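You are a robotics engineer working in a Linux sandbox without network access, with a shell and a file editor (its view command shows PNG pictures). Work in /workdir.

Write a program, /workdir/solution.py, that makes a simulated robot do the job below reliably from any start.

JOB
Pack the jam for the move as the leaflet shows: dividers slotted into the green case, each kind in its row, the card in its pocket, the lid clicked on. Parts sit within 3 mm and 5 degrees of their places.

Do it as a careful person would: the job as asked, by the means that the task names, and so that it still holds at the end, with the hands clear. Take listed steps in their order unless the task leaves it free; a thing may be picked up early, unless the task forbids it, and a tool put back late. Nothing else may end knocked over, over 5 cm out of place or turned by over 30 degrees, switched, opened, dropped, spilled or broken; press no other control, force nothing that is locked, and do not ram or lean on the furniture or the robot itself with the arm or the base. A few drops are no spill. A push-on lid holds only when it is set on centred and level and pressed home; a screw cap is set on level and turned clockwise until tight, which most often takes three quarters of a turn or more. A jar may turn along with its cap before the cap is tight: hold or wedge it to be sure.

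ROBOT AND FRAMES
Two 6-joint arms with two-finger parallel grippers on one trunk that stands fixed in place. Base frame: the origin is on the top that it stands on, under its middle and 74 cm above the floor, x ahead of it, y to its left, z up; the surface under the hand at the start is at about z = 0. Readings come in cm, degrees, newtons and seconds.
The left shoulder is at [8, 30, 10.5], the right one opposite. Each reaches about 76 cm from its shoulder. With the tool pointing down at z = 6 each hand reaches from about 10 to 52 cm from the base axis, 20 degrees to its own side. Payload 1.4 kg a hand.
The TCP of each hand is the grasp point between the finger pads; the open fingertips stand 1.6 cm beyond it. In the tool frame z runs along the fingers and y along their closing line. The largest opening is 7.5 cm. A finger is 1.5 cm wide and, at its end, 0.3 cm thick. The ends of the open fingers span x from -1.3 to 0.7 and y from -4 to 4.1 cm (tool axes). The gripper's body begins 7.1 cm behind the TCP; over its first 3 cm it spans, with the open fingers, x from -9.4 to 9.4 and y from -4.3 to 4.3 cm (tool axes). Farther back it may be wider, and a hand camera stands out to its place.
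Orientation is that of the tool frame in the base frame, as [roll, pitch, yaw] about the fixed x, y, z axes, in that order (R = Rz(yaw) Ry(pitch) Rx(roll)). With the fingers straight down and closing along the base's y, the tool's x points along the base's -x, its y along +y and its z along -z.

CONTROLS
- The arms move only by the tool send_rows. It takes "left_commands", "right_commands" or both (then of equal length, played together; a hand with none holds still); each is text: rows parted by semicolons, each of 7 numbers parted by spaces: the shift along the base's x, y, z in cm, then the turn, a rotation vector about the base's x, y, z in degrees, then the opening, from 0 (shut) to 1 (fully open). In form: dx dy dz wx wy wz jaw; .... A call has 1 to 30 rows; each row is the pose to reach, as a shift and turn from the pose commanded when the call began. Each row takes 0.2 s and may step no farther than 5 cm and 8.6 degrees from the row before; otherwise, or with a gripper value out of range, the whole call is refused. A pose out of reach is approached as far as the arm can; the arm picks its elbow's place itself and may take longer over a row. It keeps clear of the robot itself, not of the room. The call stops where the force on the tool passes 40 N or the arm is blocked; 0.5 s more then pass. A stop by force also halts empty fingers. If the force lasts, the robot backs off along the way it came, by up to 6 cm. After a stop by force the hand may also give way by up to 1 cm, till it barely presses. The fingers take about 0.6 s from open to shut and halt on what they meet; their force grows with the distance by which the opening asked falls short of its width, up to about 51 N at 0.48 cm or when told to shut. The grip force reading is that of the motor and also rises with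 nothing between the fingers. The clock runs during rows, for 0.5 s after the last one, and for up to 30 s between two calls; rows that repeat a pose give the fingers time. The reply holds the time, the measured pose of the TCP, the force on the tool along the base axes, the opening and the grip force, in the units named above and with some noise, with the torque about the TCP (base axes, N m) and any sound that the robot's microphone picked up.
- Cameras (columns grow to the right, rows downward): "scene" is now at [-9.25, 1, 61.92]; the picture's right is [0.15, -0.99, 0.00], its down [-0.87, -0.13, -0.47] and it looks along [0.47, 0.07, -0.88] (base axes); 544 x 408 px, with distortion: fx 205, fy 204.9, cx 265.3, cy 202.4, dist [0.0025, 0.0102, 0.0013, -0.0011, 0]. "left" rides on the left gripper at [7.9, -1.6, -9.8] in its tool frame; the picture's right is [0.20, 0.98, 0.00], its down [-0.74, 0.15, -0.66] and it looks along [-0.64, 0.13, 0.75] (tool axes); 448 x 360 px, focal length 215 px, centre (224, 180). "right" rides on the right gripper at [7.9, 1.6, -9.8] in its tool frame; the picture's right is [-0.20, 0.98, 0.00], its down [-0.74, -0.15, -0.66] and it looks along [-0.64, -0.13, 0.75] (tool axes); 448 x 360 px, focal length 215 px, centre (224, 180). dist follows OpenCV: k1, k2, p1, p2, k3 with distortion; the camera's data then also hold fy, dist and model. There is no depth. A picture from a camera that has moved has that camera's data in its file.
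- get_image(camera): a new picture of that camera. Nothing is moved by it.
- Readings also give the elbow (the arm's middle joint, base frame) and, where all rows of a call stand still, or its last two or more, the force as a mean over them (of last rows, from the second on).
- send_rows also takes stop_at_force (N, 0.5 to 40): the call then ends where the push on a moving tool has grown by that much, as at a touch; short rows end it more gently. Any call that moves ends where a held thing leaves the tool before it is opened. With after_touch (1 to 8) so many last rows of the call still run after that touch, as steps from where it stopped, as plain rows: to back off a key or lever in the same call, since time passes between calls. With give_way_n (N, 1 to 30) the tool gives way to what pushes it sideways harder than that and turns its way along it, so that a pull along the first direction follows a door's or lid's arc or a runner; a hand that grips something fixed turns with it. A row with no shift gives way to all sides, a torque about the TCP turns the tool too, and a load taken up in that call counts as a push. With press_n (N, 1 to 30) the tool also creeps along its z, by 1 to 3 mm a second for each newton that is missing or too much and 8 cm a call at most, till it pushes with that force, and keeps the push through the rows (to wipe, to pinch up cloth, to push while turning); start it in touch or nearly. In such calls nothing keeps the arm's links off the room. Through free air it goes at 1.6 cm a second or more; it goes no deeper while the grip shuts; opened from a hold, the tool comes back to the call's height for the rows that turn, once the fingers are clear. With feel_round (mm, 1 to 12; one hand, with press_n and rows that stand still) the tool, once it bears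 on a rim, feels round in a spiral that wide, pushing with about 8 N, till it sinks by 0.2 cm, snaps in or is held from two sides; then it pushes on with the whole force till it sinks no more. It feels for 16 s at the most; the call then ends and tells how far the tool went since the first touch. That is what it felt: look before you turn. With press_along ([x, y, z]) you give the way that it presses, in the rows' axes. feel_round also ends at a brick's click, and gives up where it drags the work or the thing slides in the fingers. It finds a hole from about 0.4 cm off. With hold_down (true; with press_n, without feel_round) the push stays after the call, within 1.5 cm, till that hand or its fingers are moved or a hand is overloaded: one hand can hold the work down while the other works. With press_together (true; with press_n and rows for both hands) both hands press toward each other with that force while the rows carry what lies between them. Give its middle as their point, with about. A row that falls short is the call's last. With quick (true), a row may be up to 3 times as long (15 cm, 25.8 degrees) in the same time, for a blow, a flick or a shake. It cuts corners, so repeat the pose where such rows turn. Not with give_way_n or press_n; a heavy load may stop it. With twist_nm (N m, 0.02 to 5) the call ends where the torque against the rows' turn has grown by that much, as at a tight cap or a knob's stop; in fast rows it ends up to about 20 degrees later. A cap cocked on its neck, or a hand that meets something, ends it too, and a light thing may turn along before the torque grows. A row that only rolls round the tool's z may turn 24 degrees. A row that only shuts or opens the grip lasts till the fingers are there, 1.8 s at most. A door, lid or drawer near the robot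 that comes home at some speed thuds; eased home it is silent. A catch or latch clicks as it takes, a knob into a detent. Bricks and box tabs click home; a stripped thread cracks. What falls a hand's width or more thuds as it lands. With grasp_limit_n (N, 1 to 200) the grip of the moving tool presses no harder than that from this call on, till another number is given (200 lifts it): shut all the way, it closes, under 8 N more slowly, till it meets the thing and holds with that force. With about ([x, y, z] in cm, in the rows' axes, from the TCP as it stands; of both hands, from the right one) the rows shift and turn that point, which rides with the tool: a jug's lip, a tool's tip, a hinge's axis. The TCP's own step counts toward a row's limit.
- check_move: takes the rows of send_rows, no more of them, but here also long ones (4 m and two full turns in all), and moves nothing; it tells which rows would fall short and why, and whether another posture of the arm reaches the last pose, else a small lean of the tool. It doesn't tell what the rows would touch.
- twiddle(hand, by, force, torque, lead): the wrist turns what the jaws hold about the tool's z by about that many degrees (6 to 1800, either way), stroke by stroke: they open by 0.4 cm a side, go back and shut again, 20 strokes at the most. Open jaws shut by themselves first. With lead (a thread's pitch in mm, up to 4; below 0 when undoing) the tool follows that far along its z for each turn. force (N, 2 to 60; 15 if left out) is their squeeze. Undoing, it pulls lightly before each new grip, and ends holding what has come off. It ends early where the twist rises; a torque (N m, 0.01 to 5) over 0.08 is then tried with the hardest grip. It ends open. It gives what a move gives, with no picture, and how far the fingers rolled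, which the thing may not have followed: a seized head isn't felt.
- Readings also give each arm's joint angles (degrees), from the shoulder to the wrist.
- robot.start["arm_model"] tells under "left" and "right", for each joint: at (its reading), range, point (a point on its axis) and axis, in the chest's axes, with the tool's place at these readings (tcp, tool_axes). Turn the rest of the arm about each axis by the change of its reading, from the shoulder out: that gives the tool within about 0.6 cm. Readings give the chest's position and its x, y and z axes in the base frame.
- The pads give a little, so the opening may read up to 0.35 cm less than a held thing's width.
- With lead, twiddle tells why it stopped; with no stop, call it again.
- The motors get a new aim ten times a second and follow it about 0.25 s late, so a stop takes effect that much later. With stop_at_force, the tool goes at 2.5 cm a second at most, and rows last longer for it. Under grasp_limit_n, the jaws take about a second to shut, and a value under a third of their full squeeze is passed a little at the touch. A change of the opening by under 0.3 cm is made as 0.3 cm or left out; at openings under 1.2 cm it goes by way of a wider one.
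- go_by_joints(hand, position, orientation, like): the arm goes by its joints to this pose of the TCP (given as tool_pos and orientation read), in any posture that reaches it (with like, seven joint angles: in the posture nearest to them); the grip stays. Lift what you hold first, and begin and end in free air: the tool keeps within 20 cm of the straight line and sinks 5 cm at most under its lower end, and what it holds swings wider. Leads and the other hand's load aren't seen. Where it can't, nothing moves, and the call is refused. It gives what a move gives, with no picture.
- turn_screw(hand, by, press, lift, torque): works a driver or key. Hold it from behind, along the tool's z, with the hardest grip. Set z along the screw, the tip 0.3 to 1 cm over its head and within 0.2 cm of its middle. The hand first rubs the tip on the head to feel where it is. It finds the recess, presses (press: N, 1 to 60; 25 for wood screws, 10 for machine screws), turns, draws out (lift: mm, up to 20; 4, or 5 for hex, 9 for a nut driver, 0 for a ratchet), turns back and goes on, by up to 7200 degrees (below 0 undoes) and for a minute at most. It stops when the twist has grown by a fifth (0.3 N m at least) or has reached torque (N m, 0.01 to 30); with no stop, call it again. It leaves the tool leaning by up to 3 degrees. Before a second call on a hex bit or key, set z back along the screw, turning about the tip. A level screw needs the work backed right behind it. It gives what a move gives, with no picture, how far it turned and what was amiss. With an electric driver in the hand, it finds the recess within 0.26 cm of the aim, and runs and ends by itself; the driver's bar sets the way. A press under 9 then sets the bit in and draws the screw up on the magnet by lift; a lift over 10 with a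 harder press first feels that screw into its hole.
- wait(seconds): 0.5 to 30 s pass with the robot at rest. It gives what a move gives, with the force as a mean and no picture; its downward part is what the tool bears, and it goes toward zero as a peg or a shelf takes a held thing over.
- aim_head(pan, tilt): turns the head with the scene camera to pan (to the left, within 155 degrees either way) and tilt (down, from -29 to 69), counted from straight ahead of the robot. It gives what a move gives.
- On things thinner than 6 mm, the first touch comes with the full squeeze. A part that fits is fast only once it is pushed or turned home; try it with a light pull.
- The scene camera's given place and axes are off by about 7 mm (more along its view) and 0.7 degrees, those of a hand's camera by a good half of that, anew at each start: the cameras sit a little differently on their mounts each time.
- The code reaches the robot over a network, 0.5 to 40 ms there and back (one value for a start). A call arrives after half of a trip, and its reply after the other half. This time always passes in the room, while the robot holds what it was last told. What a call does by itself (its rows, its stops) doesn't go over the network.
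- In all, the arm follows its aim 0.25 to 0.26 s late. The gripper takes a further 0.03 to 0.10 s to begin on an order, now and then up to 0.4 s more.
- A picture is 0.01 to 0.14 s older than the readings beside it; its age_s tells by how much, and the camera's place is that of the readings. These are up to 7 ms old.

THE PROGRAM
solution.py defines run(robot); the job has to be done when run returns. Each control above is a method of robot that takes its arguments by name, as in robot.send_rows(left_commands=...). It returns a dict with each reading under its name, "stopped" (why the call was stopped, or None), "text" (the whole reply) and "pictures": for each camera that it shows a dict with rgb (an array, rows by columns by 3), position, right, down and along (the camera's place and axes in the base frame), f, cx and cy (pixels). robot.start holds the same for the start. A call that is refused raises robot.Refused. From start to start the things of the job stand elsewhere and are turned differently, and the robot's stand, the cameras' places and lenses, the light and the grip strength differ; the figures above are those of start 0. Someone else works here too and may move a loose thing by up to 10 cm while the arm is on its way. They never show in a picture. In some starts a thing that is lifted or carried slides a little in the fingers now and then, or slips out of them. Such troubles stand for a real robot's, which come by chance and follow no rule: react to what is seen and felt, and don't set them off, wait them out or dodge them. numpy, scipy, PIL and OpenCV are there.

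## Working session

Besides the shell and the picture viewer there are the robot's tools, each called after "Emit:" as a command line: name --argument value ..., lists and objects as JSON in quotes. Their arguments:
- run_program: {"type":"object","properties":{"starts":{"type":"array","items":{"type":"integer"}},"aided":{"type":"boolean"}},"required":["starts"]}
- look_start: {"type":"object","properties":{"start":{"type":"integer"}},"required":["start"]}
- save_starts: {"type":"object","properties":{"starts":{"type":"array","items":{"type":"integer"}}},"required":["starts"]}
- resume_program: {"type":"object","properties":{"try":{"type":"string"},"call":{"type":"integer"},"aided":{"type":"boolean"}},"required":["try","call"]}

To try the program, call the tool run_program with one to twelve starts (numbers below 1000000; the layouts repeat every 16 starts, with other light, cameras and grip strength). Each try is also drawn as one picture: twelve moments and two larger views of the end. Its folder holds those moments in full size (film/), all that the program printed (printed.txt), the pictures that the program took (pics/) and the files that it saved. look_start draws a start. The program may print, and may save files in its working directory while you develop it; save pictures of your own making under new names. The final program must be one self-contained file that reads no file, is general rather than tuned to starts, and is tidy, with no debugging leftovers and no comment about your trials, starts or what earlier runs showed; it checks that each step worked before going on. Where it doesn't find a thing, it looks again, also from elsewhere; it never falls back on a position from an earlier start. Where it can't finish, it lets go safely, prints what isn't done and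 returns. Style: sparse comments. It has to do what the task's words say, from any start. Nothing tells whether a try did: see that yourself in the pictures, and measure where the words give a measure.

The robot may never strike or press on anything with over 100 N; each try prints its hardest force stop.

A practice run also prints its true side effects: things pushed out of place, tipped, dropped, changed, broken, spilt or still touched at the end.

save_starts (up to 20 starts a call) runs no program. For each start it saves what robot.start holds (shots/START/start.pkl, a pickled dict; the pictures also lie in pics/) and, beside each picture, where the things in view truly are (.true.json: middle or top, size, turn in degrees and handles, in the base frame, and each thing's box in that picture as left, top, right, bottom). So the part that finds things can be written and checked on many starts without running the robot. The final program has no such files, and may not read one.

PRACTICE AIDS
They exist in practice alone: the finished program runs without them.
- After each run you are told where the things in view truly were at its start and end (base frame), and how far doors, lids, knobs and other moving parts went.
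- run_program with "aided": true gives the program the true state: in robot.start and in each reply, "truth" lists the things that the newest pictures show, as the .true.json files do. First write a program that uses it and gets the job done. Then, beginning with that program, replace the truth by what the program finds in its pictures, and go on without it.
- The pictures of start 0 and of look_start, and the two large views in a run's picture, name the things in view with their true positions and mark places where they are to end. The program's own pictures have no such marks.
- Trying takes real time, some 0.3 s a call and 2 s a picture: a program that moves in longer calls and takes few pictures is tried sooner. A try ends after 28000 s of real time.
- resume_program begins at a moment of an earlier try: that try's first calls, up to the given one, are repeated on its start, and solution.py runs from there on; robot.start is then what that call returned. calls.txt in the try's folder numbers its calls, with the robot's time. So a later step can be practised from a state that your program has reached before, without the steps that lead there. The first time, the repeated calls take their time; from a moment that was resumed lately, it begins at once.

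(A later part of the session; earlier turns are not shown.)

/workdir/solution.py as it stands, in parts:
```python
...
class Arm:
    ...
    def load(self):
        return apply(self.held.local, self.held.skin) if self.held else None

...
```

View /workdir/v/c1.png

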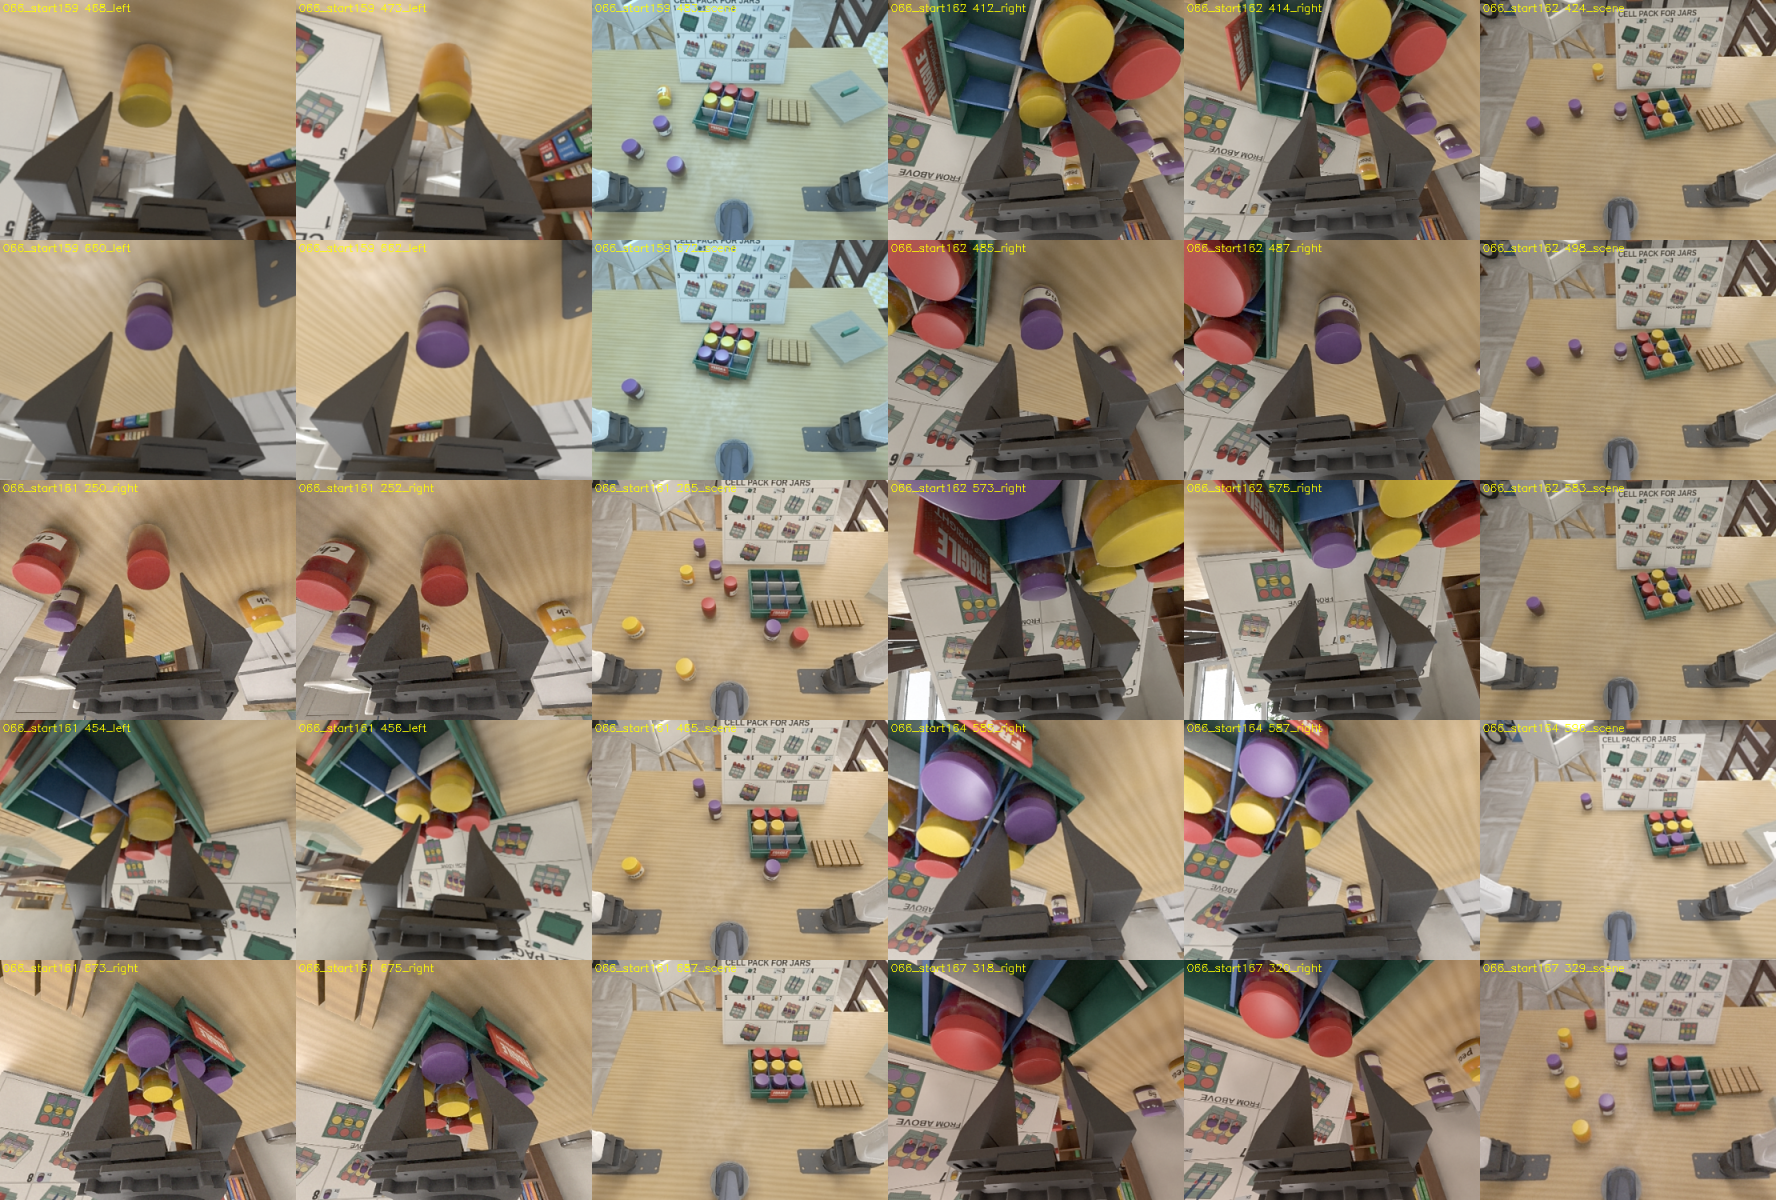

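View /workdir/v/c2.png

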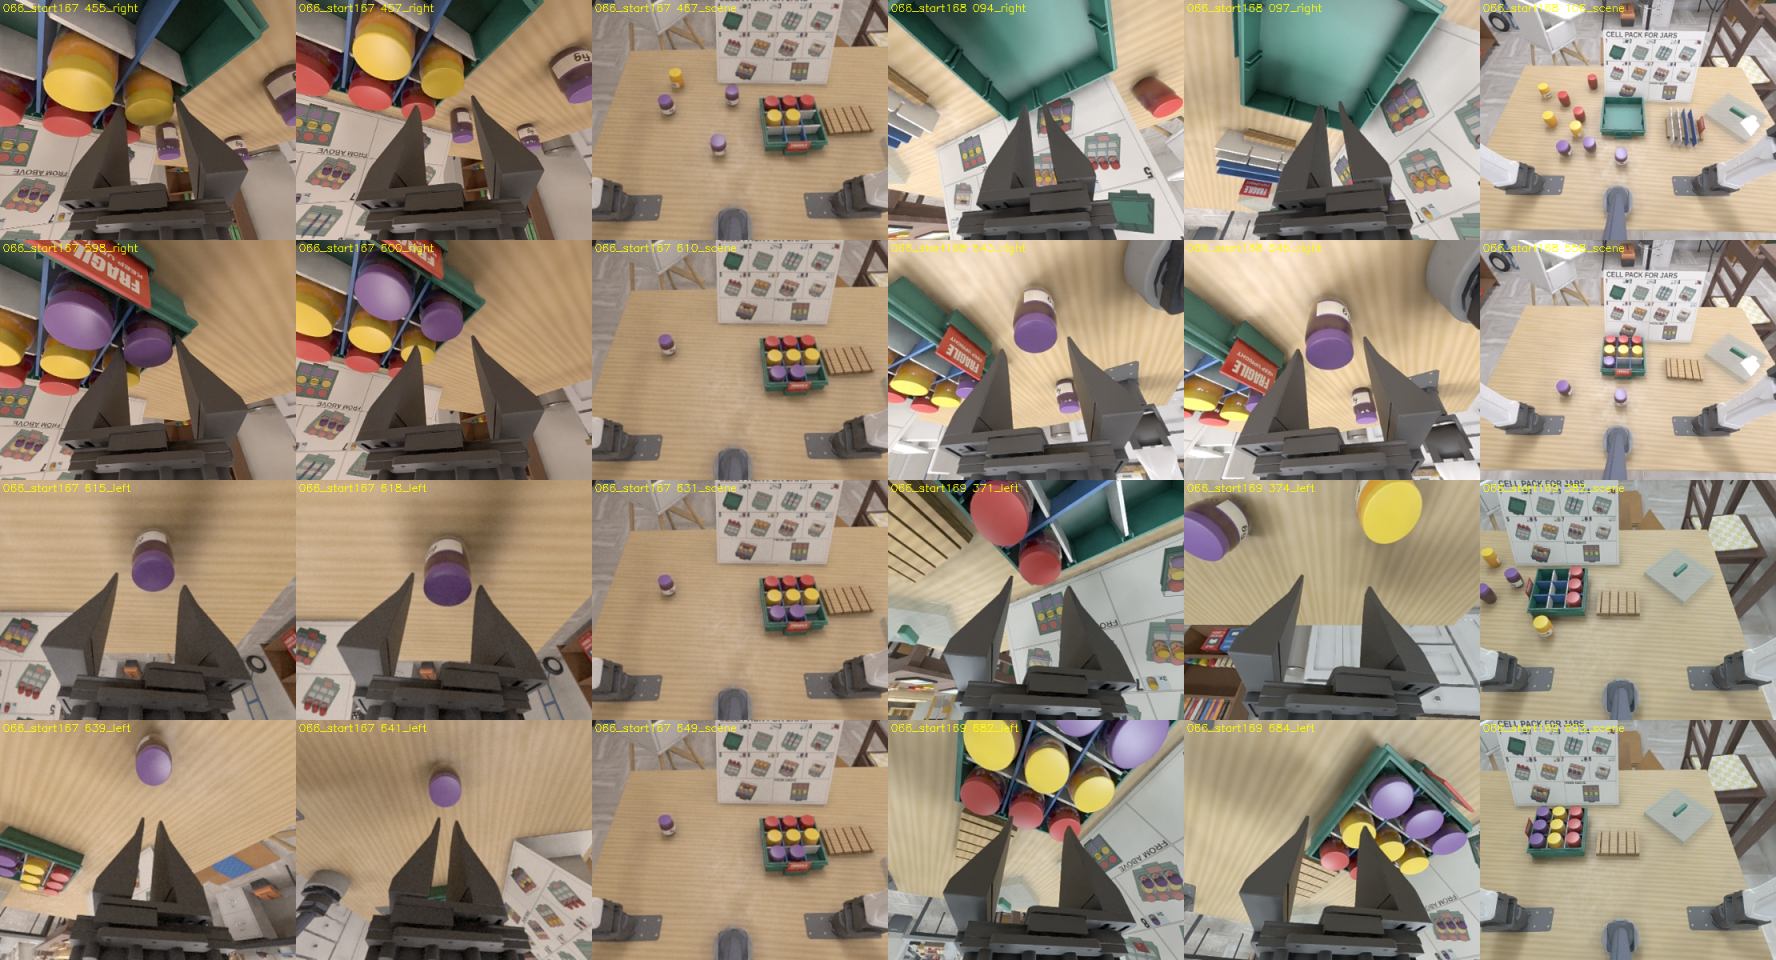

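```bash
cd /workdir; python - <<'EOF'
import glob,os,cv2,numpy as np,json
ims=[]
def add(p,tag):
    im=cv2.imread(p)
    if 'scene' in p: im=im[40:340,90:460]
    im=cv2.resize(im,(250,200),interpolation=cv2.INTER_AREA); cv2.putText(im,tag+' '+os.path.basename(p)[:-4],(3,14),0,0.45,(0,0,255),1); ims.append(im)
for s,n in ((159,473),(159,662),(161,252),(162,487),(167,618),(168,546)):
    P=[p for p in sorted(glob.glob(f'runs/066_start{s}/pics/*.png')) if int(os.path.basename(p)[:3])>n and 'scene' not in p]; add(P[0],str(s))
P=sorted(glob.glob('runs/066_start168/pics/*scene.png'))
for p in P[3:13:3]: add(p,'168')
Z=[json.load(open(p[:-4]+'.json'))['position'][2] for p in sorted(glob.glob('runs/066_start168/pics/*.png')) if 'scene' not in p and int(os.path.basename(p)[:3])<106]
print('168 lowest hand camera before frame 106: %.1f'%min(Z))
while len(ims)%6: ims.append(ims[0]*0)
cv2.imwrite('v/c1.png',np.vstack([np.hstack(ims[i:i+6]) for i in range(0,len(ims),6)]))
EOF
grep -nE "open\(|pickle|imwrite|truth|debug|dbg|TODO|print\(" solution.py
```

```text
168 lowest hand camera before frame 106: 20.8
1156:    def in_the_open(self, pic, points):
1165:        amount = np.nan_to_num(self.plan_view(pictures, key, grid)) * self.in_the_open(pictures[-1], grid)
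1270:        allowed = self.in_the_open(pictures[-1], grid)
1369:        clutter = (~world.in_the_open(pic, foot - [1.5, 0, 0]) | ~world.on_table(foot, 1.5)
2379:        print('Stopped: %s. Not in place: %s.' % (trouble, ', '.join(missing)))
```

View /workdir/v/c1.png

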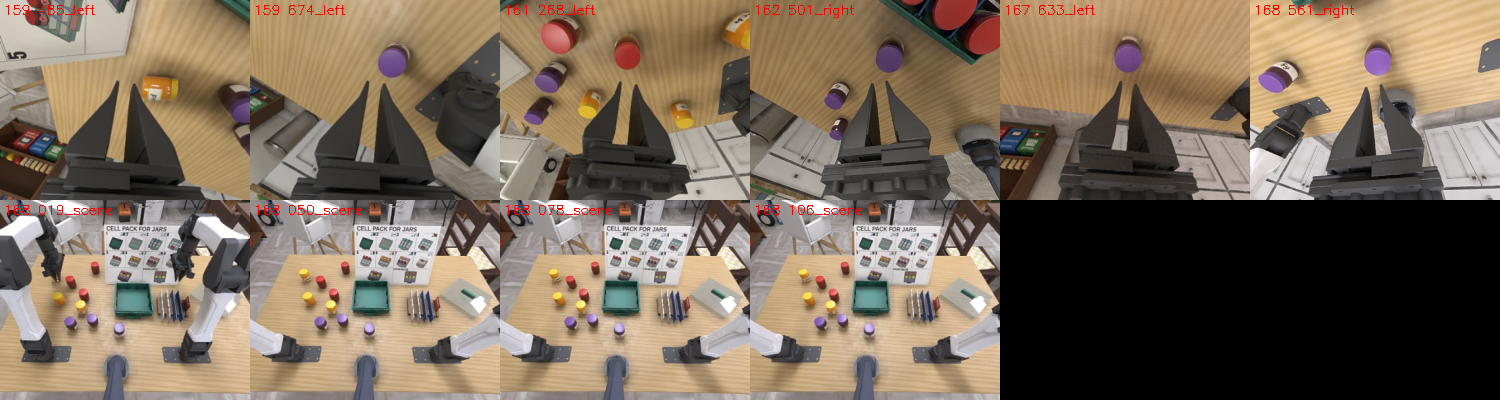

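```bash
cd /workdir; python - <<'EOF'
import glob,os,cv2,numpy as np
P=sorted(glob.glob('runs/066_start161/pics/*scene.png')); n=lambda p:int(os.path.basename(p)[:3])
a=[p for p in P if n(p)>252][1]; b=[p for p in P if n(p)>456][1]
ims=[cv2.resize(cv2.imread(p)[20:220,300:520],None,fx=2,fy=2,interpolation=cv2.INTER_CUBIC) for p in (a,b)]
ims=[(255*(i/255.)**.6).astype(np.uint8) for i in ims]
f=cv2.imread('runs/066_start159/film.png')[600:1000,50:590]
cv2.imwrite('v/c1.png',np.hstack(ims+[f])); print(a,b)
EOF
cmp solution.py old/solution_066_final.py && echo same
```

```text
runs/066_start161/pics/263_scene.png runs/066_start161/pics/463_scene.png
same
```

View /workdir/v/c1.png

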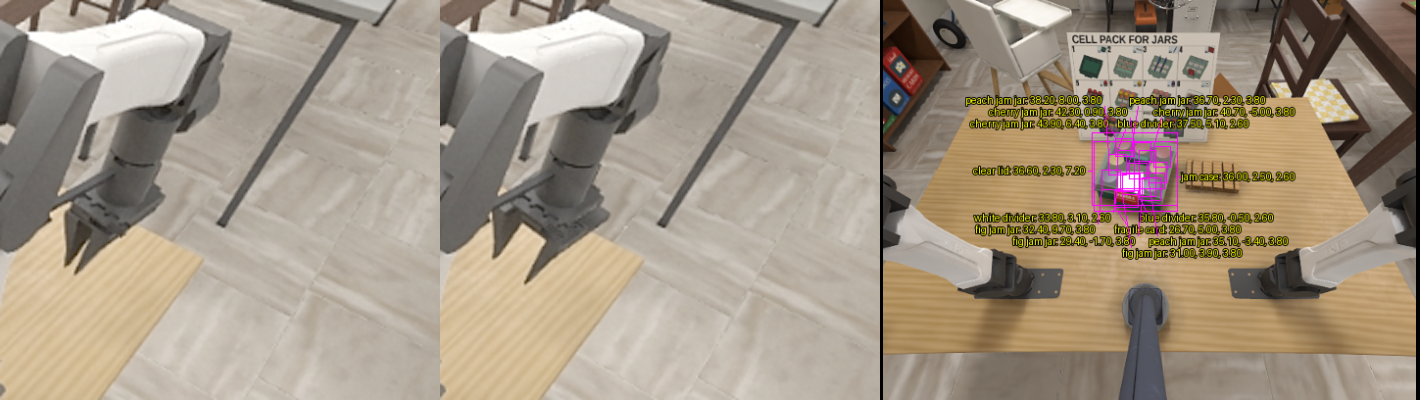

